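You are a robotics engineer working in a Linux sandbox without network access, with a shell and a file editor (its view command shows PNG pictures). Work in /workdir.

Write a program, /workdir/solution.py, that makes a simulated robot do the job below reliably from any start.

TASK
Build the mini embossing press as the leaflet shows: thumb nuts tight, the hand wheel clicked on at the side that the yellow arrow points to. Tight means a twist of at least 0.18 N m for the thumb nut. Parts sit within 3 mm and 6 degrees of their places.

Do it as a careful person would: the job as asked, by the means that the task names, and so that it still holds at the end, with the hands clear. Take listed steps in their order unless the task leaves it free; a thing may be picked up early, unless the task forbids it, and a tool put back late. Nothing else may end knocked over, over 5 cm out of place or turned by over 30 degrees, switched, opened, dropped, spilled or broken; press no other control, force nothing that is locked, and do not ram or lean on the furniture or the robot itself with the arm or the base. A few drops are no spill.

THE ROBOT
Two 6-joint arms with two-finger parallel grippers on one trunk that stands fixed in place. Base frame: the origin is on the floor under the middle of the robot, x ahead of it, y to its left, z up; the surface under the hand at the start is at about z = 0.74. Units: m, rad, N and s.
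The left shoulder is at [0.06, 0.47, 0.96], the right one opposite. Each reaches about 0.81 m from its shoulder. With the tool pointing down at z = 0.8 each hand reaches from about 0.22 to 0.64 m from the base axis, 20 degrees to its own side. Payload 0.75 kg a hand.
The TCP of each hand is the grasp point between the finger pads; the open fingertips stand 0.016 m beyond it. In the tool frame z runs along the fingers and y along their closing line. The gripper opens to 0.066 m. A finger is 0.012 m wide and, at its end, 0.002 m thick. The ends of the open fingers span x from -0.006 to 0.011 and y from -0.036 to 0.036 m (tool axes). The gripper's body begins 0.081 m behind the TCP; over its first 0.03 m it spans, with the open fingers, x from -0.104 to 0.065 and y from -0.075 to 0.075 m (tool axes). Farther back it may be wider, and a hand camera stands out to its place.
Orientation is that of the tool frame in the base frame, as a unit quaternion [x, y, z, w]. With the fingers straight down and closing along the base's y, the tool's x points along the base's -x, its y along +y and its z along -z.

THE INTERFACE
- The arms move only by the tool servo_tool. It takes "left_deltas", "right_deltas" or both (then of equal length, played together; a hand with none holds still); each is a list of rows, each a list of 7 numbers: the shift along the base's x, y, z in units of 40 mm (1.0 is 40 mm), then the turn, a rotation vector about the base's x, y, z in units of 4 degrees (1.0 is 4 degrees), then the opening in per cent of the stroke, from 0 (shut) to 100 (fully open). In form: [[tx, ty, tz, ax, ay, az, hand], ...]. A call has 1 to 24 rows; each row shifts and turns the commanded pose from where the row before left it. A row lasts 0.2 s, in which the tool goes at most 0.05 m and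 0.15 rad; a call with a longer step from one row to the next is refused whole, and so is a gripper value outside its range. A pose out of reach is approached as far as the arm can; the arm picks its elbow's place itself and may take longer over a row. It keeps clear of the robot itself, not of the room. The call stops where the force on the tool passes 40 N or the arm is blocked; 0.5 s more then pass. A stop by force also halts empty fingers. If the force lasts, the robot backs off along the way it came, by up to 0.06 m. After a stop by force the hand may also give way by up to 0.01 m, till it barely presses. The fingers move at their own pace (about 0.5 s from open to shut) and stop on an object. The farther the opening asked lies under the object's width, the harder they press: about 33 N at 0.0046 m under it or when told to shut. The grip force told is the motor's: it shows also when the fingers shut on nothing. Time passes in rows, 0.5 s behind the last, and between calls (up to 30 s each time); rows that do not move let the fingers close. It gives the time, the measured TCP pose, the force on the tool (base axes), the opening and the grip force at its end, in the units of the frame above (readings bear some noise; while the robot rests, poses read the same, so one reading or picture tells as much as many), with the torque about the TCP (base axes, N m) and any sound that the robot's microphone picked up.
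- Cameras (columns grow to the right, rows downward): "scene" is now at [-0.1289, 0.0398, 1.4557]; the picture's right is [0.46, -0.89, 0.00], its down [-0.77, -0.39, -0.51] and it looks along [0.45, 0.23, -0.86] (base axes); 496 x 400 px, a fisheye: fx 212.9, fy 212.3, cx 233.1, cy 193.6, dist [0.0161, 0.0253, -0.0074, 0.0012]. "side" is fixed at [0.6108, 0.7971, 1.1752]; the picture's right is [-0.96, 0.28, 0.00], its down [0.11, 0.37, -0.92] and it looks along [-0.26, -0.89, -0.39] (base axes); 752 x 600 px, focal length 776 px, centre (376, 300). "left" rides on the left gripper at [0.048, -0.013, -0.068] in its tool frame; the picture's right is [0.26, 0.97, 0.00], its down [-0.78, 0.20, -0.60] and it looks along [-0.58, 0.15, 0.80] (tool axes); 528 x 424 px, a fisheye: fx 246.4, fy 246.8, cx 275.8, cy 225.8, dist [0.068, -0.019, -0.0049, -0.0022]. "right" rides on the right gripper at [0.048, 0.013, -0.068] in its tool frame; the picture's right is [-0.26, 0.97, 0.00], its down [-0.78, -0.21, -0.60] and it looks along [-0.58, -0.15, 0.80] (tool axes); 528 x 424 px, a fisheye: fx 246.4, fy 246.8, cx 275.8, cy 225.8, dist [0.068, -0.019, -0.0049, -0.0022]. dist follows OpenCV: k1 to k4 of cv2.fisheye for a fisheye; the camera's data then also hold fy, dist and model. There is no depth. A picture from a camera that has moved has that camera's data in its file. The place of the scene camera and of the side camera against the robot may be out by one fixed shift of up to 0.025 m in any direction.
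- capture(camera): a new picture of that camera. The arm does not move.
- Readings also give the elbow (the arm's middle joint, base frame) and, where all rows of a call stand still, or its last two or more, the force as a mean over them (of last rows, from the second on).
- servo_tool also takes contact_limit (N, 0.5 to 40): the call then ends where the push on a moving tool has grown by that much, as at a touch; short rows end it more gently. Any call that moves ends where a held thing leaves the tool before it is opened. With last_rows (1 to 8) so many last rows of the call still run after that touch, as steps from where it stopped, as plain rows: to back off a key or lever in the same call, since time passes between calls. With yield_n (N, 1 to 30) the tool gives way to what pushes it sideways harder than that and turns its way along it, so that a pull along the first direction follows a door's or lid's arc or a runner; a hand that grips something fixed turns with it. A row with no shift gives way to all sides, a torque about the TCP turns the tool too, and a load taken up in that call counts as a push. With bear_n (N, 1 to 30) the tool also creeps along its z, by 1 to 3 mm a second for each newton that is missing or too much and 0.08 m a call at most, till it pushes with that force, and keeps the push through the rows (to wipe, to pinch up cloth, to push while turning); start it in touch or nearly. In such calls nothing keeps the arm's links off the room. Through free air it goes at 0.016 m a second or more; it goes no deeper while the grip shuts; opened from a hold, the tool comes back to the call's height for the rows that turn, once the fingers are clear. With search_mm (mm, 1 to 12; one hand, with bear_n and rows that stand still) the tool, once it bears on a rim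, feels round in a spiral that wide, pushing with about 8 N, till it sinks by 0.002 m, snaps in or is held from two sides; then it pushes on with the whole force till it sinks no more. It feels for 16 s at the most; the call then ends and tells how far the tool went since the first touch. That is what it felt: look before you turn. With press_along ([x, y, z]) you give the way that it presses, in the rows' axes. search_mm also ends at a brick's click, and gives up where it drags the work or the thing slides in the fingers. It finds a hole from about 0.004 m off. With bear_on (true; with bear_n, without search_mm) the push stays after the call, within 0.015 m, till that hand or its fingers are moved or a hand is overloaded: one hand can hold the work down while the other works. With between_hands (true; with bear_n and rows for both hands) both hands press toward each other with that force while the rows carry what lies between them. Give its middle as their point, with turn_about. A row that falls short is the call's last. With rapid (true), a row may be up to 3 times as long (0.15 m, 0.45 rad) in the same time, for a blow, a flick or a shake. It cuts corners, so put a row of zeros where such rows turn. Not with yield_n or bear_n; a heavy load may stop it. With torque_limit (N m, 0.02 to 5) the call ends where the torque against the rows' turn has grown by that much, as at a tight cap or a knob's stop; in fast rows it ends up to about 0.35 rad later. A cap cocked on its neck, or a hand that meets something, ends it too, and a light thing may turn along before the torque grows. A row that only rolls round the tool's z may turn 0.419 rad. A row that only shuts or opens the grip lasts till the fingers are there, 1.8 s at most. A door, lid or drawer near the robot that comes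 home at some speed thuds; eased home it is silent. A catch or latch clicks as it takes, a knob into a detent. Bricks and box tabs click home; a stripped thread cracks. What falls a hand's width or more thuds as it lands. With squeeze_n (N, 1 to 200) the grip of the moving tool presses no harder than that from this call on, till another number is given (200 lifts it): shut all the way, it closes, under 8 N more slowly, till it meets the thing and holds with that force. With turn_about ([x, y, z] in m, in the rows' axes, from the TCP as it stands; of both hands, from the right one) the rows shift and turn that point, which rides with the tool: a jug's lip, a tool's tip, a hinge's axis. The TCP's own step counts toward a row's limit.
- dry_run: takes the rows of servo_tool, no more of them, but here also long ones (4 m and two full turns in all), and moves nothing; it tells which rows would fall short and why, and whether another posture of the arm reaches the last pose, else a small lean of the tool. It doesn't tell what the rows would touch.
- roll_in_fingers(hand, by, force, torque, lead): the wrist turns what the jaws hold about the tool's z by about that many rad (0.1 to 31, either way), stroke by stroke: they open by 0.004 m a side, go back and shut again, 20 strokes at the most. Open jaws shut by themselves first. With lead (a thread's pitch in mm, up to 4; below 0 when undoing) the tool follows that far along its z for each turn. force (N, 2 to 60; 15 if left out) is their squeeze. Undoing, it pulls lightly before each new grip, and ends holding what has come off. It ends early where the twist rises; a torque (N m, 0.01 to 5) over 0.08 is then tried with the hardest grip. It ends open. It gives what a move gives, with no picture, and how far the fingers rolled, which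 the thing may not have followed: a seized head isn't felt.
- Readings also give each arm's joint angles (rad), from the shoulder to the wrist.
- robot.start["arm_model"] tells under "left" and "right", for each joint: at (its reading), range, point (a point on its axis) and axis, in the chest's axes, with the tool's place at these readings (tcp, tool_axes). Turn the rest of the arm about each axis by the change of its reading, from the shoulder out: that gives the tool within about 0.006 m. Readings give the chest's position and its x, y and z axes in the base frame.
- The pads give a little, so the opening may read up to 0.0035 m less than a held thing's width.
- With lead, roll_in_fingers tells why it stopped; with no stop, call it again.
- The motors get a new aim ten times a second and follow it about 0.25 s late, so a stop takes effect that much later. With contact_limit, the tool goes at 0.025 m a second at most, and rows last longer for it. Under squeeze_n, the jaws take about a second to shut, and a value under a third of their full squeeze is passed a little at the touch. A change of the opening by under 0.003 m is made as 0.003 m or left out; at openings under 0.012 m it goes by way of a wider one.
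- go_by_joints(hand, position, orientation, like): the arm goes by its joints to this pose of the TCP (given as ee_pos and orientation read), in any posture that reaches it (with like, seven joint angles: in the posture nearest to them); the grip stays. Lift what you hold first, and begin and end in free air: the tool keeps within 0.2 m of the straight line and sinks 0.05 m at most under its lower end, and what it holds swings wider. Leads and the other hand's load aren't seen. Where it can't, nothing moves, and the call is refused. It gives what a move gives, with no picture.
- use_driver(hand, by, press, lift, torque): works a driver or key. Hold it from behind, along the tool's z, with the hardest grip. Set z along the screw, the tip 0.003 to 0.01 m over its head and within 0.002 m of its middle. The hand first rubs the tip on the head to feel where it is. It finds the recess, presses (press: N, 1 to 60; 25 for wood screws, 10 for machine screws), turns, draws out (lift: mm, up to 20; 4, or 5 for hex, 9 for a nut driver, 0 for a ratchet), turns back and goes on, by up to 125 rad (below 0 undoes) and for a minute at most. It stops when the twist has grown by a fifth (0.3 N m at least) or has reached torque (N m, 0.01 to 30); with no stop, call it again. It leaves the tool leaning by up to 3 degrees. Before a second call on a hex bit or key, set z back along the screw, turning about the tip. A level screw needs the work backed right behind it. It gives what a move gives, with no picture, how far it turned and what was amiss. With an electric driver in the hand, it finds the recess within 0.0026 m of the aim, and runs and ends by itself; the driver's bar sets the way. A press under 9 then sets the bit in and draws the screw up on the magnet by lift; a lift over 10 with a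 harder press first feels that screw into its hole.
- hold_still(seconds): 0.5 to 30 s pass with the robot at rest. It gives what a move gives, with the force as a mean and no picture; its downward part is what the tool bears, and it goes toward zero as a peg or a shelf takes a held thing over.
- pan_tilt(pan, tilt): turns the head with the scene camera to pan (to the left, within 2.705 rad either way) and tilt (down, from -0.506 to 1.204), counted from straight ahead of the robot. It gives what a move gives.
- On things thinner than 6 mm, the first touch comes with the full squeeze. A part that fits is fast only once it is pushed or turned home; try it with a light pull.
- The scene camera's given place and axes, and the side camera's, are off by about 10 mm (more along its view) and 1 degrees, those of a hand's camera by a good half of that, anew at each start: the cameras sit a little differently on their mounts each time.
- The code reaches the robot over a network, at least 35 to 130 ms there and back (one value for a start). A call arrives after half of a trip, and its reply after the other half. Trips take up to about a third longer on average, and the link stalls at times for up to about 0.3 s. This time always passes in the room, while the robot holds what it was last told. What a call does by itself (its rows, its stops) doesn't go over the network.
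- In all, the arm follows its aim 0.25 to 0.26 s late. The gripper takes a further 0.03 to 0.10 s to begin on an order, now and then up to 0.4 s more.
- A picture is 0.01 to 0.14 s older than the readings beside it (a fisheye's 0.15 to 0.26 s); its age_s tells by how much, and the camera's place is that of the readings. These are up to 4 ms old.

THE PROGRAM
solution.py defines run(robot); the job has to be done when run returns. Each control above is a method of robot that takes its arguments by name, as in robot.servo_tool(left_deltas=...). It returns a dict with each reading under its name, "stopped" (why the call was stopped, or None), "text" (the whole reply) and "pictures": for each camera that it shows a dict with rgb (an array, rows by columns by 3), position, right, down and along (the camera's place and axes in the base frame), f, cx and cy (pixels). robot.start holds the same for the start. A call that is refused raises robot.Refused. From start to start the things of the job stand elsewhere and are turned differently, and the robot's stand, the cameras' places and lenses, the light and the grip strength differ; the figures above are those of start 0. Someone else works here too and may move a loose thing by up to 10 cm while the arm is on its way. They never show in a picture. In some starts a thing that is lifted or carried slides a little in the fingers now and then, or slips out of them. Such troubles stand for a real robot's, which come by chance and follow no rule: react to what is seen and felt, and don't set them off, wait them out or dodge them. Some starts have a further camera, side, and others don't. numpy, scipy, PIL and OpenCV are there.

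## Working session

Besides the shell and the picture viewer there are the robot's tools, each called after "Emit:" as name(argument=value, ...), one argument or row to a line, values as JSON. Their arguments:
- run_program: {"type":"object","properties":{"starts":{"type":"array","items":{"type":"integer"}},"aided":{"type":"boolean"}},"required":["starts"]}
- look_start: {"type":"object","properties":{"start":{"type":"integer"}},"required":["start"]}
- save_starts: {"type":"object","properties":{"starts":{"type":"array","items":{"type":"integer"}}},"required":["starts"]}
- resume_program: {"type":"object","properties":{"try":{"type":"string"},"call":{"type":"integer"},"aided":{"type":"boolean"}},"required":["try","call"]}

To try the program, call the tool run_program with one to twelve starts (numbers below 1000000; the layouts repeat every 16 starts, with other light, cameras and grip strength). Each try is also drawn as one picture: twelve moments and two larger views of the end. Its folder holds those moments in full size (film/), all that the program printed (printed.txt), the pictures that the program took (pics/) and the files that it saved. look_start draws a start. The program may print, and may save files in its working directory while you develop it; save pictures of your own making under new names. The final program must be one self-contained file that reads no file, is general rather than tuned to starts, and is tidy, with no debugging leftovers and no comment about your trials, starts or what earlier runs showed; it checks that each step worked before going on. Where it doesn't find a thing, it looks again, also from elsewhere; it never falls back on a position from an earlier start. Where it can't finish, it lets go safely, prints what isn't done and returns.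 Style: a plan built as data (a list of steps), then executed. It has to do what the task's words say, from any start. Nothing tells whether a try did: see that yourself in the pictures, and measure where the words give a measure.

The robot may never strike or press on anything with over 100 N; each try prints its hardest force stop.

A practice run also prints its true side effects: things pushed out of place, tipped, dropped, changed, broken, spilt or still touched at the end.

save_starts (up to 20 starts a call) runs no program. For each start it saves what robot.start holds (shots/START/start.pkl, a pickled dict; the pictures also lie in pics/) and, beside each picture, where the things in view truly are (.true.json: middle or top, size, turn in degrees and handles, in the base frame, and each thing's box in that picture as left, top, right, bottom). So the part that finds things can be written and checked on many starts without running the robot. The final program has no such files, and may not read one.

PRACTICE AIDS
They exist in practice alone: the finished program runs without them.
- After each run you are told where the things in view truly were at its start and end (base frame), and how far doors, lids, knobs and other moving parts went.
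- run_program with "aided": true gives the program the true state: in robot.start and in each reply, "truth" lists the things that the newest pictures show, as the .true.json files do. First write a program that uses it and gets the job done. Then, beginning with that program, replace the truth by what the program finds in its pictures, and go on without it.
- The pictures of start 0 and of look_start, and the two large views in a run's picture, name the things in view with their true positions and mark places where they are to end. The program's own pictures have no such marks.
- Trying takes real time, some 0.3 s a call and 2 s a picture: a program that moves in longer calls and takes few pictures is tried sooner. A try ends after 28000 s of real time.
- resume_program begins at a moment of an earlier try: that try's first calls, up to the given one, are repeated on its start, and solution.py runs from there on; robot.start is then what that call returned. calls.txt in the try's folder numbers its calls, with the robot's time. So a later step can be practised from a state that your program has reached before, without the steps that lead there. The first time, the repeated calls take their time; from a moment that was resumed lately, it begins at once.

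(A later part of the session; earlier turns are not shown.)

View /workdir/start0/pics/000_side.png

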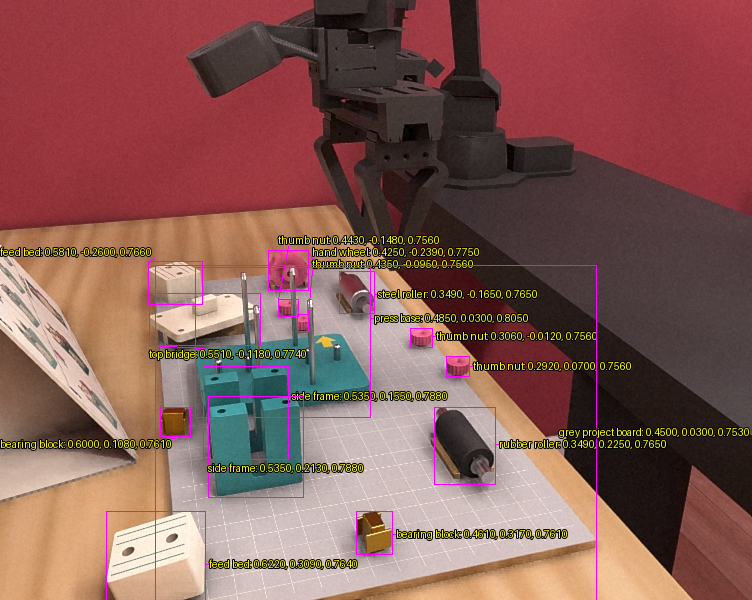

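Emit:
run_program(
  starts=[0,2,3,4,5,6,7,8,11,13,14,15],
  aided=true,
)

```text
start 0: the program ran to its end; ended at 48 s after 41 calls; force stops 0; side effects: none; picture: runs/009_start0/film.png
truly, at the start (base frame, m): side frame middle [0.535, 0.155, 0.788], turned -90.0 degrees; bearing block middle [0.461, 0.317, 0.761], turned 95.0 degrees; feed bed middle [0.622, 0.309, 0.764], turned 84.0 degrees; side frame middle [0.535, 0.213, 0.788], turned -90.0 degrees; bearing block middle [0.6, 0.108, 0.761], turned -11.0 degrees; feed bed middle [0.581, -0.26, 0.766], turned -155.0 degrees; rubber roller middle [0.349, 0.225, 0.765], turned 4.0 degrees; steel roller middle [0.349, -0.165, 0.765], turned 4.0 degrees; top bridge middle [0.551, -0.118, 0.774], turned -155.0 degrees; thumb nut middle [0.292, 0.07, 0.756], turned -156.0 degrees; thumb nut middle [0.306, -0.012, 0.756], turned -18.0 degrees; thumb nut middle [0.435, -0.095, 0.756], turned -90.0 degrees; thumb nut middle [0.443, -0.148, 0.756], turned -143.0 degrees; hand wheel middle [0.425, -0.239, 0.775], turned 15.0 degrees; grey project board middle [0.45, 0.03, 0.753], turned -90.0 degrees; press base middle [0.485, 0.03, 0.805], turned -90.0 degrees
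truly, at the end (base frame, m): side frame middle [0.535, 0.155, 0.788], turned -90.0 degrees; bearing block middle [0.461, 0.317, 0.761], turned 95.0 degrees; feed bed middle [0.622, 0.309, 0.764], turned 84.0 degrees; side frame middle [0.535, 0.213, 0.788], turned -90.0 degrees; bearing block middle [0.6, 0.108, 0.761], turned -11.0 degrees; feed bed middle [0.581, -0.26, 0.766], turned -155.0 degrees; rubber roller middle [0.349, 0.225, 0.765], turned 4.0 degrees; steel roller middle [0.349, -0.165, 0.765], turned 4.0 degrees; top bridge middle [0.551, -0.118, 0.774], turned -155.0 degrees; thumb nut middle [0.292, 0.07, 0.756], turned -156.0 degrees; thumb nut middle [0.306, -0.012, 0.756], turned -18.0 degrees; thumb nut middle [0.435, -0.095, 0.756], turned -90.0 degrees; thumb nut middle [0.443, -0.148, 0.756], turned -143.0 degrees; hand wheel middle [0.425, -0.239, 0.775], turned 15.0 degrees; press base middle [0.485, 0.03, 0.805], turned -90.0 degrees; grey project board middle [0.45, 0.03, 0.753], turned -90.0 degrees
[-2.5 -2.7  2.6  0.   2.  -0. ] [ 2.6  0.  -1.8 -4.   2.   6. ]
[  3.5   3.4   0.6 -10.9 -13.2  -0. ] [-1.   0.   8.1  7.7 -6.7 -8.9]
[-0.1 -1.8 -5.5  8.2 11.5  0.5] [ 0.1 -0.3 -2.4 -4.8  5.4  5.7]
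[ 0.7  1.   2.1 -2.9  1.9  1.1] [ 0.1  1.6 -0.8  1.2 -5.4 -2.3]
[ 0.5  1.4 -0.2 -0.2 -3.4  2.3] [-0.5 -0.1  2.9  5.2  6.1 -0.6]
[ 1.8 -1.6 -1.9  3.1  6.7  1.7] [ 0.9 -0.6 -2.8 -5.  -3.6  9.1]
[ -0.2  -1.2   4.9  -9.1 -13.8  -3.8] [-1.9 -0.5 -4.1 -9.9  1.  -7.5]
[-0.9  0.9 -0.8  1.1  2.1 -4.5] [-0.3  1.6  7.5 16.5 -6.9 -3.5]
0 0 [ 1.2  0.3 -3.8  2.8  2.1 -1.9] [ 0.  -0.1 -0.9 -5.5  2.   5.6]
0 1 [-0.1  1.5  0.2 -1.6 -1.5  2. ] [ 0.  -0.2 -0.7 -5.5  2.   5.6]
0 2 [-0.7  1.   0.2 -1.8 -1.3  4. ] [ 0.  -0.3 -0.7 -3.1  1.9  3.9]
0 3 [  0.6  -0.5   1.   -7.5 -11.8   0.3] [  0.6  -0.6   1.1   4.5  -6.6 -10.2]
1 0 [  0.4  -0.6  -0.8  -7.2 -12.   -1.7] [ 1.7 -0.6  0.   3.8 -7.2 -4.3]
1 1 [-2.8  1.8 -2.3  4.6  4.7  2.1] [ 1.3 -0.9 -0.4  1.3 -7.6 -0.6]
1 2 [  2.   -0.1  -0.5 -11.4 -13.8   0. ] [-0.9 -1.2 -1.2 -0.6 -1.7 -0.2]
1 3 [-1.9 -1.8 -0.7 -7.5 -7.8 -0.1] [-0.9 -1.  -1.1 -0.6 -3.6 -0.4]
2 0 [-0.8  2.8 -2.2 -1.6 -3.4  2.2] [  1.8   2.6  -1.9   9.4 -11.8  -0. ]
2 1 [ 0.8 -1.5 -0.1 -3.5 -7.4  2.3] [-0.5  0.5 -2.7 -2.6  2.3 -0.1]
2 2 [ 0.7 -0.5 -0.4  1.8 -6.6 -9.3] [-0.6 -0.4 -0.2 -2.8  0.1  1.7]
2 3 [-0.7  0.5 -0.4  1.9  9.2  7.4] [ 0.2  0.2  0.8  1.6 -3.4 -2.2]
3 0 [-1.6 -1.5 -0.7  1.1  8.3 -2.7] [-0.8  0.6 -0.1  5.5 -3.4 -1.7]
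3 1 [-0.1 -0.2 -0.4  1.1  8.3 -2.7] [-0.8  0.6 -0.2  5.3 -3.6  0.3]
3 2 [ 0.2 -0.2 -0.3  1.1  8.3 -2.7] [ 0.7 -1.1 -0.2  5.5 -3.4 -1.7]
3 3 [ 0.3 -0.2 -0.4  1.1  8.3 -2.7] [ 0.3 -0.8 -0.1  6.6 -4.2  6.4]

start 2: the program ran to its end; ended at 47 s after 41 calls; force stops 0; side effects: none; picture: runs/009_start2/film.png
truly, at the start (base frame, m): side frame middle [0.585, 0.055, 0.788], turned -90.0 degrees; bearing block middle [0.472, 0.208, 0.761], turned 120.0 degrees; feed bed middle [0.606, 0.208, 0.766], turned -113.0 degrees; side frame middle [0.585, 0.113, 0.788], turned -90.0 degrees; bearing block middle [0.375, -0.035, 0.761], turned -78.0 degrees; feed bed middle [0.552, -0.38, 0.766], turned 6.0 degrees; rubber roller middle [0.399, 0.125, 0.765], turned 4.0 degrees; steel roller middle [0.399, -0.266, 0.765], turned 4.0 degrees; top bridge middle [0.611, -0.285, 0.771], turned -1.0 degrees; thumb nut middle [0.42, 0.04, 0.756], turned 0.0 degrees; thumb nut middle [0.39, -0.105, 0.756], turned -90.0 degrees; thumb nut middle [0.506, -0.243, 0.756], turned -23.0 degrees; thumb nut middle [0.454, -0.263, 0.756], turned -170.0 degrees; hand wheel middle [0.475, -0.339, 0.775], turned 14.0 degrees; grey project board middle [0.5, -0.07, 0.753], turned -90.0 degrees; press base middle [0.535, -0.07, 0.805], turned -90.0 degrees
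truly, at the end (base frame, m): side frame middle [0.585, 0.055, 0.788], turned -90.0 degrees; bearing block middle [0.472, 0.208, 0.761], turned 120.0 degrees; feed bed middle [0.606, 0.208, 0.766], turned -113.0 degrees; side frame middle [0.585, 0.113, 0.788], turned -90.0 degrees; bearing block middle [0.375, -0.035, 0.761], turned -78.0 degrees; feed bed middle [0.552, -0.38, 0.766], turned 6.0 degrees; rubber roller middle [0.399, 0.125, 0.765], turned 4.0 degrees; steel roller middle [0.399, -0.266, 0.765], turned 4.0 degrees; top bridge middle [0.611, -0.285, 0.771], turned -1.0 degrees; thumb nut middle [0.42, 0.04, 0.756], turned 0.0 degrees; thumb nut middle [0.39, -0.105, 0.756], turned -90.0 degrees; thumb nut middle [0.506, -0.243, 0.756], turned -23.0 degrees; thumb nut middle [0.454, -0.263, 0.756], turned -170.0 degrees; hand wheel middle [0.475, -0.339, 0.775], turned 14.0 degrees; press base middle [0.535, -0.07, 0.805], turned -90.0 degrees; grey project board middle [0.5, -0.07, 0.753], turned -90.0 degrees
[ 0.3  2.3  1.7  4.   0.  -0. ] [-0.5  0.5 -1.   0.  -0.   0. ]
[-0.2 -4.8  0.1 -7.7 -6.7  4.4] [ 1.8 -0.2  4.   9.4 -7.7  0. ]
[-0.9  3.9 -0.9  2.6  1.5 -3.8] [-0.2  0.9 -4.8 -5.2 11.3  9.8]
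[ 1.  -1.8 -0.2 -2.8  1.5 -0.1] [-0.2 -0.9  4.7  3.6 -6.4 -7.6]
[-0.6  0.2  0.4  4.2 -6.8  3.2] [-0.7  0.1 -1.2 -2.1 -1.3  1.8]
[-0.7  1.5 -2.2  1.6  9.2  1. ] [-1.   0.9 -0.1 -2.   8.  -7.8]
[ 1.7 -4.   3.4  2.6 -5.8 -1. ] [ 0.3  1.  -1.3  1.1  7.1  9.5]
[-1.2  0.9 -0.6 -6.6 -4.3 -0.3] [ 1.7 -0.6  1.9  8.4 -8.3 -2. ]
0 0 [ 0.3  0.7 -3.5 -0.9  2.  -4.3] [-1.6  3.1  0.3  7.3  2.3  1.1]
0 1 [-0.2  1.1 -0.7 -3.8 -1.2  3.7] [ 2.5 -3.2 -0.5 -3.9 -3.  -6.8]
0 2 [-0.3  1.  -0.5 -5.6 -1.4  1.5] [-2.1  2.2 -0.4  0.9  2.   4.3]
0 3 [-0.7  0.8 -0.5 -4.9 -0.  -4.6] [ 1.5 -2.3 -0.3  2.9  2.   4.6]
1 0 [ 0.9  0.5 -1.1 -3.8 -9.1  4.5] [ 0.5  1.2 -1.2  1.6 -3.4 -2.2]
1 1 [  0.7  -1.2  -0.7  -5.3 -15.9  -1.1] [  1.5  -0.    0.2  -4.8 -11.7   0.3]
1 2 [-1.8 -0.3 -1.2 -5.3  2.3 -0.8] [-1.7 -0.2 -1.4  7.6  4.5 -0.7]
1 3 [-0.8  0.6 -0.9 -1.6 -1.4  2. ] [-1.  -0.6 -1.5  5.3  2.3  0.8]
2 0 [-0.6  1.3 -1.7  0.6 -9.5  1. ] [ 2.1  1.4 -1.8  9.5 -5.8  0.5]
2 1 [  0.2  -1.   -1.  -13.5 -13.7  -0.2] [-1.3  0.2 -2.3 -0.8  6.5  0.5]
2 2 [ 0.5 -1.2  2.5 -7.1 -3.8 -2.5] [ 0.5  1.2  0.9 11.1 -1.8  3.1]
2 3 [ 0.1  0.2 -0.5  1.   4.4 -2.3] [ 0.4 -1.3  0.5  4.9  2.   4.8]
3 0 [-0.9 -1.7 -1.7  1.   4.4 -2.3] [-0.3 -1.4 -0.4  1.9 -1.2 -3.9]
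3 1 [-0.2 -1.2 -1.5  3.   4.4 -2.1] [ -0.2   2.    0.4   7.5 -11.7  -0.3]
3 2 [-0.1  0.  -1.9  6.7  8.5 -0. ] [-0.5 -1.8 -0.5 -0.8 -1.8  1.8]
3 3 [ 0.   0.  -1.6  6.7  8.5 -0. ] [ 0.1 -0.1  0.   2.9 -9.9  3.4]

start 3: the program ran to its end; ended at 48 s after 41 calls; force stops 0; side effects: none; picture: runs/009_start3/film.png
truly, at the start (base frame, m): side frame middle [0.535, 0.055, 0.788], turned -90.0 degrees; bearing block middle [0.632, -0.043, 0.75], turned 67.0 degrees; feed bed middle [0.456, 0.249, 0.766], turned -84.0 degrees; side frame middle [0.535, 0.113, 0.788], turned -90.0 degrees; bearing block middle [0.593, 0.283, 0.75], turned -20.0 degrees; feed bed middle [0.589, -0.451, 0.757], turned -51.0 degrees; rubber roller middle [0.349, 0.125, 0.765], turned 4.0 degrees; steel roller middle [0.349, -0.266, 0.765], turned 4.0 degrees; top bridge middle [0.535, -0.23, 0.774], turned -90.0 degrees; thumb nut middle [0.307, -0.006, 0.756], turned 42.0 degrees; thumb nut middle [0.298, -0.086, 0.756], turned -45.0 degrees; thumb nut middle [0.465, -0.203, 0.756], turned 59.0 degrees; thumb nut middle [0.403, -0.238, 0.756], turned 115.0 degrees; hand wheel middle [0.425, -0.339, 0.775], turned 14.0 degrees; grey project board middle [0.45, -0.07, 0.753], turned -90.0 degrees; press base middle [0.485, -0.07, 0.805], turned -90.0 degrees
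truly, at the end (base frame, m): side frame middle [0.535, 0.055, 0.788], turned -90.0 degrees; bearing block middle [0.632, -0.043, 0.75], turned 67.0 degrees; feed bed middle [0.456, 0.249, 0.766], turned -84.0 degrees; side frame middle [0.535, 0.113, 0.788], turned -90.0 degrees; bearing block middle [0.593, 0.283, 0.75], turned -20.0 degrees; feed bed middle [0.589, -0.451, 0.757], turned -51.0 degrees; rubber roller middle [0.349, 0.125, 0.765], turned 4.0 degrees; steel roller middle [0.349, -0.266, 0.765], turned 4.0 degrees; top bridge middle [0.535, -0.23, 0.774], turned -90.0 degrees; thumb nut middle [0.307, -0.006, 0.756], turned 42.0 degrees; thumb nut middle [0.298, -0.086, 0.756], turned -45.0 degrees; thumb nut middle [0.465, -0.203, 0.756], turned 59.0 degrees; thumb nut middle [0.403, -0.238, 0.756], turned 115.0 degrees; hand wheel middle [0.425, -0.339, 0.775], turned 14.0 degrees; press base middle [0.485, -0.07, 0.805], turned -90.0 degrees; grey project board middle [0.45, -0.07, 0.753], turned -90.0 degrees
[1.5 0.9 0.8 2.  2.  4. ] [ 0.7 -2.3 -0.3  0.   2.   0. ]
[ -0.3  -1.2   2.9  -5.7 -10.2  -4.5] [  1.2   3.4   3.3   5.4 -14.7   1.8]
[-0.6  0.1 -3.5  4.2  9.5  0.2] [-0.5  0.  -2.6  3.8  9.5  0.6]
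[  0.6  -0.6   1.9 -10.5  -5.1  -2.6] [-1.1  0.1  1.  -3.1  2.1  0.5]
[-0.1  1.3 -1.9  9.3 -3.2  9.3] [ 1.3  0.7 -0.7  4.5 -1.9 -1.6]
[ 1.2 -1.1 -0.6 -0.6  7.2 -1.5] [-2.3 -1.3 -4.  -9.1  2.3  3. ]
[ 0.7  0.4 -1.7  9.6 -7.5 -3.8] [-1.   1.7  2.   4.1  4.4 -1.8]
[-1.4  0.6  5.4 -7.4  2.1  5.2] [ 0.2 -0.4  3.5  2.2 -9.8 -2.4]
0 0 [ 1.2 -2.6 -1.3  2.8 -7.7 -0.9] [ 2.4  0.6 -0.8  8.6 -2.2  6.9]
0 1 [ 1.1  1.3 -0.6 -2.1 -3.   6.1] [ 0.9 -1.9 -0.5  3.6  0.6 -1.6]
0 2 [-0.9  0.6 -0.2 -5.1 -3.8 -2.3] [-1.5  0.3 -1.  -4.5 -5.6 -1.1]
0 3 [-0.9  0.7 -0.2 -3.1 -5.8 -1.8] [ 0.2 -0.3 -0.7  9.1 -3.8  2.7]
1 0 [-0.7  0.5 -1.1 -3.1 -5.8 -1.8] [ 1.2 -0.2 -1.8  9.1 -3.8  2.7]
1 1 [  0.6  -0.7  -0.6  -9.5 -11.7   0. ] [-0.  -0.3 -1.   5.1 -3.8  2.3]
1 2 [-0.1  0.2 -0.8 -8.  -7.4  3.8] [-0.9 -0.8 -1.5  2.3 -2.8 -8.1]
1 3 [-0.2  0.3 -0.9 -6.  -7.4  4.1] [-0.8 -0.5 -0.7 -1.5 -8.3  7.1]
2 0 [-1.   1.  -1.9 -6.  -7.4  4.1] [ 1.1  2.5 -1.1  8.  -5.  -5.6]
2 1 [ 0.9 -1.3 -0.1 -7.6 -3.4  1.5] [ 1.   0.3  0.5  4.9 -7.9  3.8]
2 2 [ 0.2  0.1 -1.3  1.   4.4 -2.3] [-1.1 -0.8 -0.4  0.9  2.   4.3]
2 3 [ 0.3  0.2 -1.5  1.   4.4 -2.3] [-0.2 -0.1  0.1  5.3  0.4  0.7]
3 0 [-0.8 -1.7 -2.7  1.   6.3 -2.5] [-1.  -0.1 -0.8  5.3  0.4  0.7]
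3 1 [-0.8 -0.9 -0.3  3.  10.3 -2.7] [-0.9  0.  -0.7  7.3  0.4  0.9]
3 2 [ 1.6 -0.5  4.3 -1.4 -7.6  0.6] [  1.3   1.4  -0.1  13.4 -11.7   0.4]
3 3 [ 0.2 -0.5  0.9  0.8  6.5 -0.5] [-1.1 -1.  -0.8  2.9 -0.   4.4]

start 4: the program ran to its end; ended at 46 s after 41 calls; force stops 0; side effects: none; picture: runs/009_start4/film.png
truly, at the start (base frame, m): side frame middle [0.535, 0.155, 0.788], turned -90.0 degrees; bearing block middle [0.631, 0.049, 0.75], turned 73.0 degrees; feed bed middle [0.492, 0.348, 0.766], turned 113.0 degrees; side frame middle [0.535, 0.213, 0.788], turned -90.0 degrees; bearing block middle [0.596, 0.27, 0.761], turned -42.0 degrees; feed bed middle [0.55, -0.29, 0.766], turned 94.0 degrees; rubber roller middle [0.349, 0.225, 0.765], turned 4.0 degrees; steel roller middle [0.349, -0.165, 0.765], turned 4.0 degrees; top bridge middle [0.577, -0.158, 0.771], turned -115.0 degrees; thumb nut middle [0.314, 0.11, 0.756], turned -54.0 degrees; thumb nut middle [0.294, 0.048, 0.756], turned 34.0 degrees; thumb nut middle [0.435, -0.095, 0.756], turned -90.0 degrees; thumb nut middle [0.412, -0.182, 0.756], turned 38.0 degrees; hand wheel middle [0.425, -0.239, 0.775], turned 15.0 degrees; grey project board middle [0.45, 0.03, 0.753], turned -90.0 degrees; press base middle [0.485, 0.03, 0.805], turned -90.0 degrees
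truly, at the end (base frame, m): side frame middle [0.535, 0.155, 0.788], turned -90.0 degrees; bearing block middle [0.631, 0.049, 0.75], turned 73.0 degrees; feed bed middle [0.492, 0.348, 0.766], turned 113.0 degrees; side frame middle [0.535, 0.213, 0.788], turned -90.0 degrees; bearing block middle [0.596, 0.27, 0.761], turned -42.0 degrees; feed bed middle [0.55, -0.29, 0.766], turned 94.0 degrees; rubber roller middle [0.349, 0.225, 0.765], turned 4.0 degrees; steel roller middle [0.349, -0.165, 0.765], turned 4.0 degrees; top bridge middle [0.577, -0.158, 0.771], turned -115.0 degrees; thumb nut middle [0.314, 0.11, 0.756], turned -54.0 degrees; thumb nut middle [0.294, 0.048, 0.756], turned 34.0 degrees; thumb nut middle [0.435, -0.095, 0.756], turned -90.0 degrees; thumb nut middle [0.412, -0.182, 0.756], turned 38.0 degrees; hand wheel middle [0.425, -0.239, 0.775], turned 15.0 degrees; press base middle [0.485, 0.03, 0.805], turned -90.0 degrees; grey project board middle [0.45, 0.03, 0.753], turned -90.0 degrees
[-0.3  0.1 -0.2 -0.   2.   2. ] [-0.7 -2.1  1.2 -2.   2.   0. ]
[  1.6  -1.5   3.1  -7.4 -11.2  -0. ] [ 2.4  2.2  0.3  4.9 -7.5  4.5]
[-1.5  2.3 -3.9  2.2 15.5 -0.2] [ 0.2 -0.2  0.8  2.4 -6.4 -6. ]
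[-0.2 -3.3  3.   1.6 -9.9 -2.6] [-0.8  1.6 -1.3 -0.3  1.9  1.1]
[ 1.1 -0.5  0.3 -6.7  3.7 -1.4] [-1.   0.8 -1.4 -2.   4.4  6.6]
[-2.3  1.3 -5.5 10.   3.9 -5.1] [-1.2 -0.3 -3.4 -8.1  3.5 -3.2]
[-0.4 -1.1  1.3  0.1  2.8  3.3] [0.5 1.2 1.7 5.3 8.7 3.8]
[  0.7   0.    3.4 -10.6  -6.3   3.7] [-0.6 -1.8  2.6  4.6 -4.1  0.2]
0 0 [-0.2  0.   1.4 -2.5 -2.4 -8.1] [ 2.6  2.  -1.6  4.9 -4.   4.2]
0 1 [ 0.  -0.1  1.2 -5.1 -3.8 -2.3] [ 0.6 -0.3  0.4  3.8 -3.2 -3.9]
0 2 [-0.1 -0.   1.1 -5.1 -3.8 -2.3] [-1.1 -1.4 -0.1 -0.6 -1.6 -0.2]
0 3 [-0.1  0.1  1.  -5.1 -3.8 -2.3] [-1.5 -0.7 -0.2 -0.6 -3.6 -0.4]
1 0 [-0.  -0.1 -0.1 -3.4 -1.6 -0.2] [  1.    0.1  -0.7   5.3 -11.9   1.5]
1 1 [-0.1  0.9 -0.5  0.1 -3.2  4.4] [-0.2  0.3 -0.6  7.5 -7.8  0.1]
1 2 [  1.1   0.7  -0.1  -1.4 -11.5   1. ] [-0.5  0.1 -0.8  7.3 -5.6  0.3]
1 3 [ 0.3 -0.5 -0.1 -5.3 -7.6  0.1] [-0.7  0.3 -0.8  9.3 -3.6  0.7]
2 0 [-1.5 -0.1 -1.4 -5.6 -1.4  1.5] [ 1.5  1.4 -1.7  9.3 -3.6  0.7]
2 1 [-0.5 -0.4 -1.1 -7.1 -5.8 -2.3] [ 1.2 -0.9 -1.9 -1.  -4.   3.5]
2 2 [ 0.1  0.5 -1.2 -9.3 -8.  -2.3] [-0.7  1.4  0.6 -0.8 -5.8  1.4]
2 3 [ 0.1  0.6 -1.3 -9.3 -8.  -2.3] [-0.9 -0.   0.9  4.1 -5.  -6.1]
3 0 [-0.9 -1.5 -2.3 -9.3 -8.  -2.3] [-0.6 -0.8  0.1 10.   0.9 -4.8]
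3 1 [-1.7 -0.8 -4.7 -7.3 -3.6 -0.5] [  1.1  -1.3   0.5   3.1 -12.1   3.2]
3 2 [-0.2  0.   0.7 -5.6 -3.4  1.7] [ -0.    0.    0.3   2.9 -12.3   5.2]
3 3 [-0.1 -0.1  0.9 -5.6 -3.4  1.7] [ -0.    0.    0.3   2.9 -12.3   5.2]

start 5: the program ran to its end; ended at 50 s after 41 calls; force stops 0; side effects: none; picture: runs/009_start5/film.png
truly, at the start (base frame, m): side frame middle [0.585, 0.205, 0.788], turned -90.0 degrees; bearing block middle [0.513, 0.437, 0.752], turned 97.0 degrees; feed bed middle [0.604, 0.321, 0.766], turned 96.0 degrees; side frame middle [0.585, 0.263, 0.788], turned -90.0 degrees; bearing block middle [0.456, 0.341, 0.761], turned 75.0 degrees; feed bed middle [0.622, -0.22, 0.766], turned 25.0 degrees; rubber roller middle [0.399, 0.275, 0.765], turned 4.0 degrees; steel roller middle [0.399, -0.115, 0.765], turned 4.0 degrees; top bridge middle [0.585, -0.08, 0.774], turned -90.0 degrees; thumb nut middle [0.36, 0.134, 0.756], turned -157.0 degrees; thumb nut middle [0.366, 0.019, 0.756], turned 170.0 degrees; thumb nut middle [0.493, -0.029, 0.756], turned -104.0 degrees; thumb nut middle [0.479, -0.137, 0.756], turned 2.0 degrees; hand wheel middle [0.475, -0.189, 0.775], turned 15.0 degrees; grey project board middle [0.5, 0.08, 0.753], turned -90.0 degrees; press base middle [0.535, 0.08, 0.805], turned -90.0 degrees
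truly, at the end (base frame, m): side frame middle [0.585, 0.205, 0.788], turned -90.0 degrees; bearing block middle [0.513, 0.437, 0.752], turned 97.0 degrees; feed bed middle [0.604, 0.321, 0.766], turned 96.0 degrees; side frame middle [0.585, 0.263, 0.788], turned -90.0 degrees; bearing block middle [0.456, 0.341, 0.761], turned 75.0 degrees; feed bed middle [0.622, -0.22, 0.766], turned 25.0 degrees; rubber roller middle [0.399, 0.275, 0.765], turned 4.0 degrees; steel roller middle [0.399, -0.115, 0.765], turned 4.0 degrees; top bridge middle [0.585, -0.08, 0.774], turned -90.0 degrees; thumb nut middle [0.36, 0.134, 0.756], turned -157.0 degrees; thumb nut middle [0.366, 0.019, 0.756], turned 170.0 degrees; thumb nut middle [0.493, -0.029, 0.756], turned -104.0 degrees; thumb nut middle [0.479, -0.137, 0.756], turned 2.0 degrees; hand wheel middle [0.475, -0.189, 0.775], turned 15.0 degrees; press base middle [0.535, 0.08, 0.805], turned -90.0 degrees; grey project board middle [0.5, 0.08, 0.753], turned -90.0 degrees
[-2.2  1.  -1.8  6.   6.  -0. ] [-0.  -1.8 -0.6 -2.   2.   6. ]
[  2.6  -2.    3.6 -10.9 -13.2   1.7] [  2.6   4.5   4.6   7.4 -11.2  -8.9]
[-0.8  0.7 -3.2  6.3 11.5  0.3] [-1.5 -2.5 -0.9 -0.8 -4.8  7.8]
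[ 0.1 -0.1  2.4 -6.1 -5.8 -0.3] [-1.1  0.2 -3.9 -6.4 12.8  0.9]
[ 2.2  1.5  1.   3.  -5.5 -3.4] [ 0.9  1.7  1.8  8.7 -2.2 -3.1]
[-0.9 -1.2 -2.1  0.9 12.3  8.8] [ 1.4  0.3 -2.  -6.5  3.8 -0.8]
[-0.6 -0.3 -3.2  7.  -1.7 -6.6] [-2.1 -0.3  5.9 12.9 -3.7  1. ]
[  0.    1.1   7.1 -14.5  -6.8   3.5] [-0.3  0.4 -3.5 -5.7 -3.6  5.9]
0 0 [ -0.7  -0.8  -2.3   6.   -2.9 -11.2] [-0.5 -0.1  1.5 -0.3  0.6 -2. ]
0 1 [ 0.6  0.7 -1.6 -0.4  1.2  9.9] [ 0.3 -0.9  0.8  1.5  0.4  0.2]
0 2 [ 0.7  1.1  0.3 -1.5 -5.5  2.4] [ 0.2 -0.9  0.   3.7  0.6 -1.5]
0 3 [-0.4  1.   0.2 -0.8 -4.1 -3.7] [-0.5  0.3 -0.9  5.4 -1.6  0.5]
1 0 [ 0.8 -0.2 -1.  -5.9 -9.5  4.3] [ 0.6  0.4 -1.9  1.2 -5.7  1.6]
1 1 [-1.7  1.6 -1.4  5.3  4.1 -3.8] [ 0.5  0.3 -1.9  3.7 -3.3 -1.9]
1 2 [  1.3  -0.8   1.7  -6.1 -11.3   6.4] [  0.9  -0.1  -1.    1.7 -13.6  -1.1]
1 3 [  1.9  -2.1   2.1  -9.1 -16.   -1.5] [-0.7 -0.4 -1.8 -0.5 -5.5 -0.6]
2 0 [-1.8  0.3  0.1 -0.8 -2.1 -3.9] [ 1.3  0.7 -2.8 -0.3 -3.3 -2.4]
2 1 [  0.6  -1.4   0.5  -9.4 -13.8   0.2] [ 0.6  1.7  0.4  9.8 -3.2 -3.2]
2 2 [-0.9  0.9 -0.3  0.  -5.1  6.6] [-0.1  1.  -1.2  6.9 -3.9  4.5]
2 3 [  0.1  -0.5   0.2 -10.9  -8.3  -4.5] [-0.3  0.8 -1.2  7.2 -5.7  2.3]
3 0 [ -0.8  -1.8  -1.1 -13.5  -3.7   0.8] [-0.9 -0.8 -1.9  9.6 -5.7  0.6]
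3 1 [-1.3  1.1 -3.6  0.7 -3.7  0.4] [-0.3 -0.9 -1.3 -2.9  6.4  2.3]
3 2 [-0.9 -0.5  1.7 -5.5  0.5  1.3] [ 0.2 -0.5 -0.3 -4.9  6.4  2.1]
3 3 [ 0.1  0.   2.4 -3.  -3.9 -2. ] [ 0.8  0.   0.5 -2.2  8.9 -3.4]

start 6: the program ran to its end; ended at 47 s after 41 calls; force stops 0; side effects: none; picture: runs/009_start6/film.png
truly, at the start (base frame, m): side frame middle [0.535, 0.155, 0.788], turned -90.0 degrees; bearing block middle [0.627, 0.043, 0.753], turned 98.0 degrees; feed bed middle [0.625, 0.263, 0.764], turned -89.0 degrees; side frame middle [0.535, 0.213, 0.788], turned -90.0 degrees; bearing block middle [0.468, 0.323, 0.761], turned -103.0 degrees; feed bed middle [0.547, -0.324, 0.763], turned -126.0 degrees; rubber roller middle [0.349, 0.225, 0.765], turned 4.0 degrees; steel roller middle [0.349, -0.166, 0.765], turned 4.0 degrees; top bridge middle [0.544, -0.201, 0.771], turned -178.0 degrees; thumb nut middle [0.297, 0.12, 0.756], turned 70.0 degrees; thumb nut middle [0.313, 0.01, 0.756], turned -32.0 degrees; thumb nut middle [0.459, -0.084, 0.756], turned -173.0 degrees; thumb nut middle [0.405, -0.134, 0.756], turned 139.0 degrees; hand wheel middle [0.425, -0.239, 0.775], turned 15.0 degrees; grey project board middle [0.45, 0.03, 0.753], turned -90.0 degrees; press base middle [0.485, 0.03, 0.805], turned -90.0 degrees
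truly, at the end (base frame, m): side frame middle [0.535, 0.155, 0.788], turned -90.0 degrees; bearing block middle [0.627, 0.043, 0.753], turned 98.0 degrees; feed bed middle [0.625, 0.263, 0.764], turned -89.0 degrees; side frame middle [0.535, 0.213, 0.788], turned -90.0 degrees; bearing block middle [0.468, 0.323, 0.761], turned -103.0 degrees; feed bed middle [0.547, -0.324, 0.763], turned -126.0 degrees; rubber roller middle [0.349, 0.225, 0.765], turned 4.0 degrees; steel roller middle [0.349, -0.166, 0.765], turned 4.0 degrees; top bridge middle [0.544, -0.201, 0.771], turned -178.0 degrees; thumb nut middle [0.297, 0.12, 0.756], turned 70.0 degrees; thumb nut middle [0.313, 0.01, 0.756], turned -32.0 degrees; thumb nut middle [0.459, -0.084, 0.756], turned -173.0 degrees; thumb nut middle [0.405, -0.134, 0.756], turned 139.0 degrees; hand wheel middle [0.425, -0.239, 0.775], turned 15.0 degrees; press base middle [0.485, 0.03, 0.805], turned -90.0 degrees; grey project board middle [0.45, 0.03, 0.753], turned -90.0 degrees
[-0.5  0.4  0.5  2.  -2.   2. ] [ 0.  -0.9  2.4 -2.   2.   2. ]
[ 0.6 -1.8  2.8 -4.2 -4.7 -0. ] [ 1.4  0.9  0.8  7.7 -6.7 -2.7]
[ 0.4  1.7 -3.5 -1.4  7.4 -4.4] [-0.9 -0.4  1.8 -4.5 -8.7  3.3]
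[-0.8 -1.5  2.   1.2 -6.8 -1.6] [ 0.4  0.1 -4.6  0.5 10.6  0.6]
[ 0.4  1.3 -0.1 -5.2  0.5  5.3] [ 0.   0.3 -0.9 -3.2 -2.4 -6.7]
[ 1.  -1.3 -2.2 12.2  0.1  0.5] [-0.4 -0.1 -1.3  0.6  7.2  1.5]
[ -2.1  -1.9   4.1 -18.1   7.9  -3.8] [ 0.9  0.1  1.  -6.8 -7.4  1. ]
[ 1.2  0.2 -1.6  1.5 -1.8 -4.2] [-0.5 -0.   2.5  5.1 -0.  -1.5]
0 0 [-2.7 -1.9 -3.6  1.5  3.5 -8.3] [-0.3  1.1  0.1 -3.  -0.   3.7]
0 1 [ 0.1  1.6  0.3 -4.1 -3.   5.9] [ 0.7 -1.9 -1.1 -0.6 -5.6 -0.6]
0 2 [ 0.6  1.2  0.5 -5.6 -5.4  1.9] [-0.2 -1.3 -0.8  0.3 -4.8 -8.5]
0 3 [ 0.1  0.7  0.6 -5.6 -5.4  1.9] [-0.4  0.4 -0.6  3.6 -7.4 -2.3]
1 0 [-0.3 -0.4 -0.4 -5.3 -5.6 -0.1] [ 1.  -0.1 -1.4  0.9 -9.9  3.2]
1 1 [-0.3 -0.4 -0.1 -4.9 -7.9 -3.8] [ 0.2  0.1 -1.6  5.6 -3.4 -1.7]
1 2 [-0.   0.1 -0.1 -7.3 -5.6 -0.3] [ 0.1  0.1 -1.6  5.6 -3.4 -1.7]
1 3 [-0.   0.1  0.  -7.3 -5.6 -0.3] [-0.3  0.1 -1.6  5.6  0.6 -1.3]
2 0 [-0.7  0.9 -1.  -7.3 -5.6 -0.3] [ 0.9  2.1 -2.4  6.9  2.   5. ]
2 1 [-0.3  0.5 -0.8 -7.7 -9.6  2. ] [ 0.9  0.2  1.3  4.4 -8.3  7.8]
2 2 [-0.3  0.1 -0.6 -9.3 -9.9 -2.1] [-0.8 -1.1  0.8  1.2  2.1  2.4]
2 3 [-0.2  0.  -0.4 -9.3 -9.9 -2.1] [-0.2  0.9  1.6  9.1 -1.8  2.9]
3 0 [ -1.3  -2.   -1.3 -11.2  -9.9  -2.4] [-0.5 -0.1  0.6  2.9 -7.9  3.6]
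3 1 [-0.7 -1.3 -1.  -9.3 -9.9 -2.1] [-0.5 -0.1  0.6  2.9 -7.9  3.6]
3 2 [ 0.5  0.4 -1.1 -9.3 -9.9 -2.1] [-0.5 -0.1  0.6  2.9 -7.9  3.6]
3 3 [-0.7  1.4 -1.5 -5.8 -5.2  3.9] [-0.6 -0.1  0.6  2.9 -7.9  3.6]

start 7: the program ran to its end; ended at 47 s after 41 calls; force stops 0; side effects: none; picture: runs/009_start7/film.png
truly, at the start (base frame, m): side frame middle [0.535, 0.155, 0.788], turned -90.0 degrees; bearing block middle [0.512, 0.292, 0.761], turned -71.0 degrees; feed bed middle [0.572, 0.3, 0.766], turned -81.0 degrees; side frame middle [0.535, 0.213, 0.788], turned -90.0 degrees; bearing block middle [0.527, 0.39, 0.75], turned 4.0 degrees; feed bed middle [0.515, -0.284, 0.766], turned 85.0 degrees; rubber roller middle [0.349, 0.225, 0.765], turned 4.0 degrees; steel roller middle [0.349, -0.165, 0.765], turned 4.0 degrees; top bridge middle [0.603, -0.156, 0.769], turned -93.0 degrees; thumb nut middle [0.304, 0.015, 0.756], turned -112.0 degrees; thumb nut middle [0.33, -0.056, 0.756], turned 32.0 degrees; thumb nut middle [0.435, -0.095, 0.756], turned -90.0 degrees; thumb nut middle [0.414, -0.145, 0.756], turned -13.0 degrees; hand wheel middle [0.425, -0.239, 0.775], turned 15.0 degrees; press base middle [0.485, 0.03, 0.805], turned -90.0 degrees; grey project board middle [0.45, 0.03, 0.753], turned -90.0 degrees
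truly, at the end (base frame, m): side frame middle [0.535, 0.155, 0.788], turned -90.0 degrees; bearing block middle [0.512, 0.292, 0.761], turned -71.0 degrees; feed bed middle [0.572, 0.3, 0.766], turned -81.0 degrees; side frame middle [0.535, 0.213, 0.788], turned -90.0 degrees; bearing block middle [0.527, 0.39, 0.75], turned 4.0 degrees; feed bed middle [0.515, -0.284, 0.766], turned 85.0 degrees; rubber roller middle [0.349, 0.225, 0.765], turned 4.0 degrees; steel roller middle [0.349, -0.165, 0.765], turned 4.0 degrees; top bridge middle [0.603, -0.156, 0.769], turned -93.0 degrees; thumb nut middle [0.304, 0.015, 0.756], turned -112.0 degrees; thumb nut middle [0.33, -0.056, 0.756], turned 32.0 degrees; thumb nut middle [0.435, -0.095, 0.756], turned -90.0 degrees; thumb nut middle [0.414, -0.145, 0.756], turned -13.0 degrees; hand wheel middle [0.425, -0.239, 0.775], turned 15.0 degrees; press base middle [0.485, 0.03, 0.805], turned -90.0 degrees; grey project board middle [0.45, 0.03, 0.753], turned -90.0 degrees
[ 0.3  0.3  1.3  2.   2.  -2. ] [ 0.1 -0.   0.3  2.   2.  -4. ]
[ 0.3 -0.9  1.9 -8.4 -9.5 -0. ] [ 3.3  0.1  2.  -2.3 -7.9  4.5]
[-0.9  0.8 -3.4  2.2  7.5  0. ] [-2.4  1.1 -0.2  8.  -0.6 -1.2]
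[ 1.2 -0.8  0.3  1.2 -2.   3.8] [-0.8  0.8 -0.7 -4.7  3.8  1.9]
[ 1.1  2.   0.8 -5.   5.9 -1.4] [ 0.8  0.5 -0.2  5.4  2.4 -5.1]
[ -0.9  -1.   -1.5   4.1   0.7 -10. ] [ 0.6 -1.3 -1.4 -5.5 -3.2  3.1]
[-0.7  2.1 -2.4  8.4 -3.2  9. ] [-1.6  2.4 -0.2  5.5  3.1  6.6]
[ -0.9  -2.1   4.6 -10.5  -4.8  -2.4] [ 0.7 -1.9  3.6  0.6 -5.6 -2.1]
0 0 [-0.6 -1.7 -0.9  3.3 -4.2 -5.3] [ 0.5  1.2 -3.2  3.8  2.7 -3.3]
0 1 [ 1.4  1.6  0.1 -4.2 -0.9  7.7] [ 0.7 -0.3 -0.4 -0.8 -7.7  1.2]
0 2 [-0.1  0.3 -0.5 -3.5 -1.5  1.8] [ 0.1 -0.9 -0.1 -0.8 -7.7  1.2]
0 3 [-0.2  0.4 -0.5 -1.3  0.3 -0.2] [-0.1 -0.8 -0.1  0.9 -7.9  3.4]
1 0 [-0.1  0.2 -1.5 -1.3  0.3 -0.2] [ 0.2  0.6 -1.1  2.1 -7.  -6.5]
1 1 [-0.1 -1.  -1.  -6.3 -4.4 -8.4] [-0.5  1.5 -0.5  5.8 -5.2 -3.9]
1 2 [ 0.5  1.  -0.9 -5.7 -1.3  3.5] [-0.4 -0.1 -1.1  2.7 -0.2  6.4]
1 3 [ 0.1  0.2 -0.6 -5.3 -1.7 -0.5] [ 0.1 -0.3 -1.   7.6  0.6 -1.1]
2 0 [-0.8  0.7 -1.6 -5.3 -1.7 -0.5] [ 2.   1.  -1.9  7.6  0.6 -1.1]
2 1 [ -0.4  -0.3  -1.3 -10.8  -4.   -4.9] [ 2.4  0.3 -0.2  3.6 -5.4 -2.1]
2 2 [  0.9  -0.1  -0.9  -7.7 -15.5   2.6] [-1.1 -0.5 -0.2  1.6 -1.4 -2. ]
2 3 [-0.4  0.8 -1.1 -3.8 -9.2  4.5] [ -0.5   0.1  -0.4   4.6 -10.5   7.6]
3 0 [-2.  -1.5 -2.1 -3.1 -9.8 -1.4] [ -0.9  -0.9  -1.3   6.2 -11.2  -6.4]
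3 1 [ -0.2  -1.2  -1.6  -7.5 -13.8   0.5] [-0.5  0.7  1.1 -3.   4.4  2.1]
3 2 [-1.2  0.7 -2.1 -5.1 -3.8 -2.2] [-0.3  0.6  0.9 -3.2  4.2  4.1]
3 3 [ 0.7 -0.7  3.  -9.9 -5.5  3.4] [ 0.2 -0.3  0.5 -2.3  8.9 -3.5]

start 8: the program ran to its end; ended at 46 s after 41 calls; force stops 0; side effects: none; picture: runs/009_start8/film.png
truly, at the start (base frame, m): side frame middle [0.485, 0.055, 0.788], turned -90.0 degrees; bearing block middle [0.39, 0.284, 0.752], turned -97.0 degrees; feed bed middle [0.434, 0.179, 0.766], turned 163.0 degrees; side frame middle [0.485, 0.113, 0.788], turned -90.0 degrees; bearing block middle [0.266, 0.02, 0.761], turned 175.0 degrees; feed bed middle [0.385, -0.455, 0.757], turned 120.0 degrees; rubber roller middle [0.299, 0.125, 0.765], turned 4.0 degrees; steel roller middle [0.299, -0.266, 0.765], turned 4.0 degrees; top bridge middle [0.545, -0.353, 0.767], turned 179.0 degrees; thumb nut middle [0.309, 0.036, 0.756], turned -112.0 degrees; thumb nut middle [0.264, -0.146, 0.756], turned -128.0 degrees; thumb nut middle [0.462, -0.228, 0.756], turned -118.0 degrees; thumb nut middle [0.385, -0.255, 0.756], turned -90.0 degrees; hand wheel middle [0.375, -0.339, 0.775], turned 14.0 degrees; press base middle [0.435, -0.07, 0.805], turned -90.0 degrees; grey project board middle [0.4, -0.07, 0.753], turned -90.0 degrees
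truly, at the end (base frame, m): side frame middle [0.485, 0.055, 0.788], turned -90.0 degrees; bearing block middle [0.39, 0.284, 0.752], turned -97.0 degrees; feed bed middle [0.434, 0.179, 0.766], turned 163.0 degrees; side frame middle [0.485, 0.113, 0.788], turned -90.0 degrees; bearing block middle [0.266, 0.02, 0.761], turned 175.0 degrees; feed bed middle [0.385, -0.455, 0.757], turned 120.0 degrees; rubber roller middle [0.299, 0.125, 0.765], turned 4.0 degrees; steel roller middle [0.299, -0.266, 0.765], turned 4.0 degrees; top bridge middle [0.545, -0.353, 0.767], turned 179.0 degrees; thumb nut middle [0.309, 0.036, 0.756], turned -112.0 degrees; thumb nut middle [0.264, -0.146, 0.756], turned -128.0 degrees; thumb nut middle [0.462, -0.228, 0.756], turned -118.0 degrees; thumb nut middle [0.385, -0.255, 0.756], turned -90.0 degrees; hand wheel middle [0.375, -0.339, 0.775], turned 14.0 degrees; press base middle [0.435, -0.07, 0.805], turned -90.0 degrees; grey project board middle [0.4, -0.07, 0.753], turned -90.0 degrees
[-1.5  0.7 -0.6 -0.   0.   0. ] [-0.6 -0.9  0.9 -2.   4.  -2. ]
[  3.2  -1.3   3.7  -2.9 -10.9  -0. ] [  0.9   1.9   1.3   7.4 -11.2   0. ]
[-2.   1.7  0.3 -3.8  5.6 -0.5] [-1.5 -0.4 -4.5 -6.6 17.4  3.8]
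[ 0.2 -0.5 -3.6  4.7  3.8 -1.9] [  2.6  -0.6   4.    6.2 -13.8   5.2]
[ 1.2 -1.7  0.3 -8.9 -2.   5.1] [ 0.1 -0.6  0.1 -0.8 -0.6 -8.2]
[-0.7  2.3 -1.8  7.3  0.  -7.4] [-2.7 -0.3 -1.6 -4.5  6.5 -4. ]
[ 0.8 -1.4  0.7  5.4 -5.9  1.8] [0.5 1.1 0.2 6.9 4.5 6.6]
[-1.8  1.   2.1 -5.3  0.4  7.5] [-1.2 -0.9  1.5 -1.3 -5.3 -4.2]
0 0 [ 0.6  0.2  0.1  5.5 -2.4 -7.2] [ 0.9  3.2  0.6  4.6 -2.2  6.4]
0 1 [ 0.5  0.2  0.   2.8 -1.8 -1.5] [ 1.3 -2.5 -0.3  1.6  0.5 -1.8]
0 2 [ 0.3  0.4 -0.3  1.9  0.9  6.2] [-1.3  0.4 -0.4  3.5  2.5 -1.4]
0 3 [ 0.  -0.4 -0.3  0.8  0.2 -1.9] [ 0.9 -0.8 -0.1  5.5 -1.5 -1.5]
1 0 [ 0.1 -0.6 -1.4  0.8  0.2 -1.9] [ 1.3  0.8 -1.1  4.8 -4.   4.2]
1 1 [-0.1  0.7 -0.4 -5.6 -7.4  2.1] [-0.5  0.3 -1.7  9.  -1.9  2.9]
1 2 [-0.2  0.7 -0.4 -6.  -5.   5.9] [-0.2 -0.2 -1.2  6.8 -6.   4.3]
1 3 [-0.9  0.3 -0.2 -1.2 -5.8 -1.6] [ 0.9 -1.1 -1.2  5.9 -9.4 -4.3]
2 0 [ -0.8   0.   -0.6  -7.5 -11.7   0.3] [  2.    1.5  -2.1   3.5 -11.8  -0.7]
2 1 [ 0.8  0.4 -1.8 -1.4  0.4 -0.2] [-1.3 -1.1 -2.9 -9.7  1.8  7.1]
2 2 [ 0.3 -0.7 -0.3  5.   2.4 -1.7] [  0.6   0.1   0.8   0.5 -10.6 -11.1]
2 3 [ 0.3  0.2 -0.6  8.2  3.   4.7] [-0.7 -0.1  0.4 -3.3 -8.2  4.9]
3 0 [-1.7 -2.8 -1.7  5.2  6.1 -4. ] [-0.6  1.1  0.   9.7 -5.7 -1.4]
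3 1 [ 0.  -0.8 -2.   2.8  8.5 -0.5] [-0.   0.2 -0.  12.1 -5.3 -5.2]
3 2 [-0.5  0.   1.6  5.2 10.1 -4.4] [-0.3  0.  -0.1 10.7 -6.4  6.7]
3 3 [ 0.1 -0.9  3.  -1.4  6.7  1.2] [-0.4 -0.5 -0.1  8.8 -2.   4.9]

start 11: the program ran to its end; ended at 49 s after 41 calls; force stops 0; side effects: none; picture: runs/009_start11/film.png
truly, at the start (base frame, m): side frame middle [0.485, 0.005, 0.788], turned -90.0 degrees; bearing block middle [0.342, 0.09, 0.761], turned 109.0 degrees; feed bed middle [0.417, 0.202, 0.766], turned 26.0 degrees; side frame middle [0.485, 0.063, 0.788], turned -90.0 degrees; bearing block middle [0.491, 0.206, 0.761], turned -161.0 degrees; feed bed middle [0.536, -0.412, 0.766], turned -49.0 degrees; rubber roller middle [0.299, 0.075, 0.765], turned 4.0 degrees; steel roller middle [0.299, -0.315, 0.765], turned 4.0 degrees; top bridge middle [0.485, -0.28, 0.774], turned -90.0 degrees; thumb nut middle [0.296, -0.064, 0.756], turned 51.0 degrees; thumb nut middle [0.279, -0.206, 0.756], turned -75.0 degrees; thumb nut middle [0.36, -0.282, 0.756], turned -166.0 degrees; thumb nut middle [0.418, -0.326, 0.756], turned 79.0 degrees; hand wheel middle [0.375, -0.389, 0.775], turned 14.0 degrees; press base middle [0.435, -0.12, 0.805], turned -90.0 degrees; grey project board middle [0.4, -0.12, 0.753], turned -90.0 degrees
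truly, at the end (base frame, m): side frame middle [0.485, 0.005, 0.788], turned -90.0 degrees; bearing block middle [0.342, 0.09, 0.761], turned 109.0 degrees; feed bed middle [0.417, 0.202, 0.766], turned 26.0 degrees; side frame middle [0.485, 0.063, 0.788], turned -90.0 degrees; bearing block middle [0.491, 0.206, 0.761], turned -161.0 degrees; feed bed middle [0.536, -0.412, 0.766], turned -49.0 degrees; rubber roller middle [0.299, 0.075, 0.765], turned 4.0 degrees; steel roller middle [0.299, -0.315, 0.765], turned 4.0 degrees; top bridge middle [0.485, -0.28, 0.774], turned -90.0 degrees; thumb nut middle [0.296, -0.064, 0.756], turned 51.0 degrees; thumb nut middle [0.279, -0.206, 0.756], turned -75.0 degrees; thumb nut middle [0.36, -0.282, 0.756], turned -166.0 degrees; thumb nut middle [0.418, -0.326, 0.756], turned 79.0 degrees; hand wheel middle [0.375, -0.389, 0.775], turned 14.0 degrees; press base middle [0.435, -0.12, 0.805], turned -90.0 degrees; grey project board middle [0.4, -0.12, 0.753], turned -90.0 degrees
[-0.2  1.8 -0.1 -0.   2.   0. ] [-0.2  0.5 -1.7 -2.   2.   4. ]
[ 1.5 -2.5  3.3 -5.9 -5.7  1.7] [  1.5   0.6   4.9   6.4 -12.9  -1.7]
[-0.5  0.   1.9  0.6 -4.7 -3.8] [-0.7 -1.3 -2.3 -0.6  9.4  4.2]
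[-0.5  0.4 -4.6  2.1  7.9  1.7] [ 0.2  0.5  0.1  2.4 -4.  -0.4]
[ 0.1 -0.2 -0.7  0.9 -4.  -5.8] [ -0.   -0.4  -0.1  -1.9   2.1 -12.1]
[ 0.9 -1.7 -1.7  2.7 11.9  9.2] [-0.8  0.2 -2.2 -2.1  2.4  0.2]
[ -0.7   0.2   3.9  -7.6 -12.4  -9.5] [-1.4  1.6  0.2  1.2  4.3  9.5]
[ 0.1  0.4 -1.2  0.4  4.7  5.4] [ 1.3 -0.4  3.2  2.6 -7.5 -6.2]
0 0 [-0.4 -2.3 -0.8  1.1 -6.  -3.3] [-0.1 -0.  -1.4  8.2 -0.6 11. ]
0 1 [ 2.1  1.  -0.7 -3.8 -3.3  3.9] [ 0.4 -2.5 -1.1 -3.8 -3.  -6.8]
0 2 [-0.5  1.9 -0.6 -3.3  0.3 -0.4] [-0.2  0.3 -0.7  3.6 -5.4 -2.1]
0 3 [-1.2  1.2 -0.7 -5.3  2.3 -0.8] [-0.2  0.4 -0.6  3.6 -5.4 -2.1]
1 0 [  0.6  -0.2  -1.1  -5.5 -11.8   0.5] [ 0.7  0.6 -1.5  3.6 -5.4 -2.1]
1 1 [ -0.5  -0.2  -1.5   0.6 -11.6   1.2] [-1.6 -0.1 -2.  -1.2  4.2  4.3]
1 2 [-1.4 -0.6 -1.4 -9.2  0.3 -1.1] [ 0.6  1.6 -0.6  9.3 -8.   2.3]
1 3 [ 0.7 -0.3 -1.1 -9.4 -7.8 -0.3] [ 0.2  0.4 -0.9  5.4 -1.6  0.5]
2 0 [-0.2  1.  -2.1 -5.3 -7.6  0.1] [ 1.9  1.4 -0.7  5.6 -3.4 -1.7]
2 1 [  1.2   0.    4.1  -3.5 -11.8   0.7] [-0.5 -0.2  0.8  1.4  4.3  0.6]
2 2 [ 0.3 -1.3 -0.2 -5.5 -1.5  1.5] [ 0.7 -0.5  0.8  1.2 -1.8  2. ]
2 3 [-0.7 -0.4 -2.1  1.5  5.9 -6.5] [ 0.7 -0.6  0.8 -0.6 -1.6 -0.2]
3 0 [-1.8 -2.  -3.4  1.1  4.3 -2.3] [-0.3 -0.2 -0.1 -0.6 -1.6 -0.2]
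3 1 [-0.4  0.8 -2.8  4.6 10.6  1.5] [-0.3 -0.2 -0.1 -0.6 -1.6 -0.2]
3 2 [ 0.5 -0.1  0.5  2.6  8.6  1.5] [-0.4 -0.2 -0.2 -0.6 -3.6 -0.4]
3 3 [ 0.5 -0.2  0.4  2.6  8.6  1.5] [-0.4 -0.2 -0.2 -0.6 -3.6 -0.4]

start 13: the program ran to its end; ended at 50 s after 41 calls; force stops 0; side effects: none; picture: runs/009_start13/film.png
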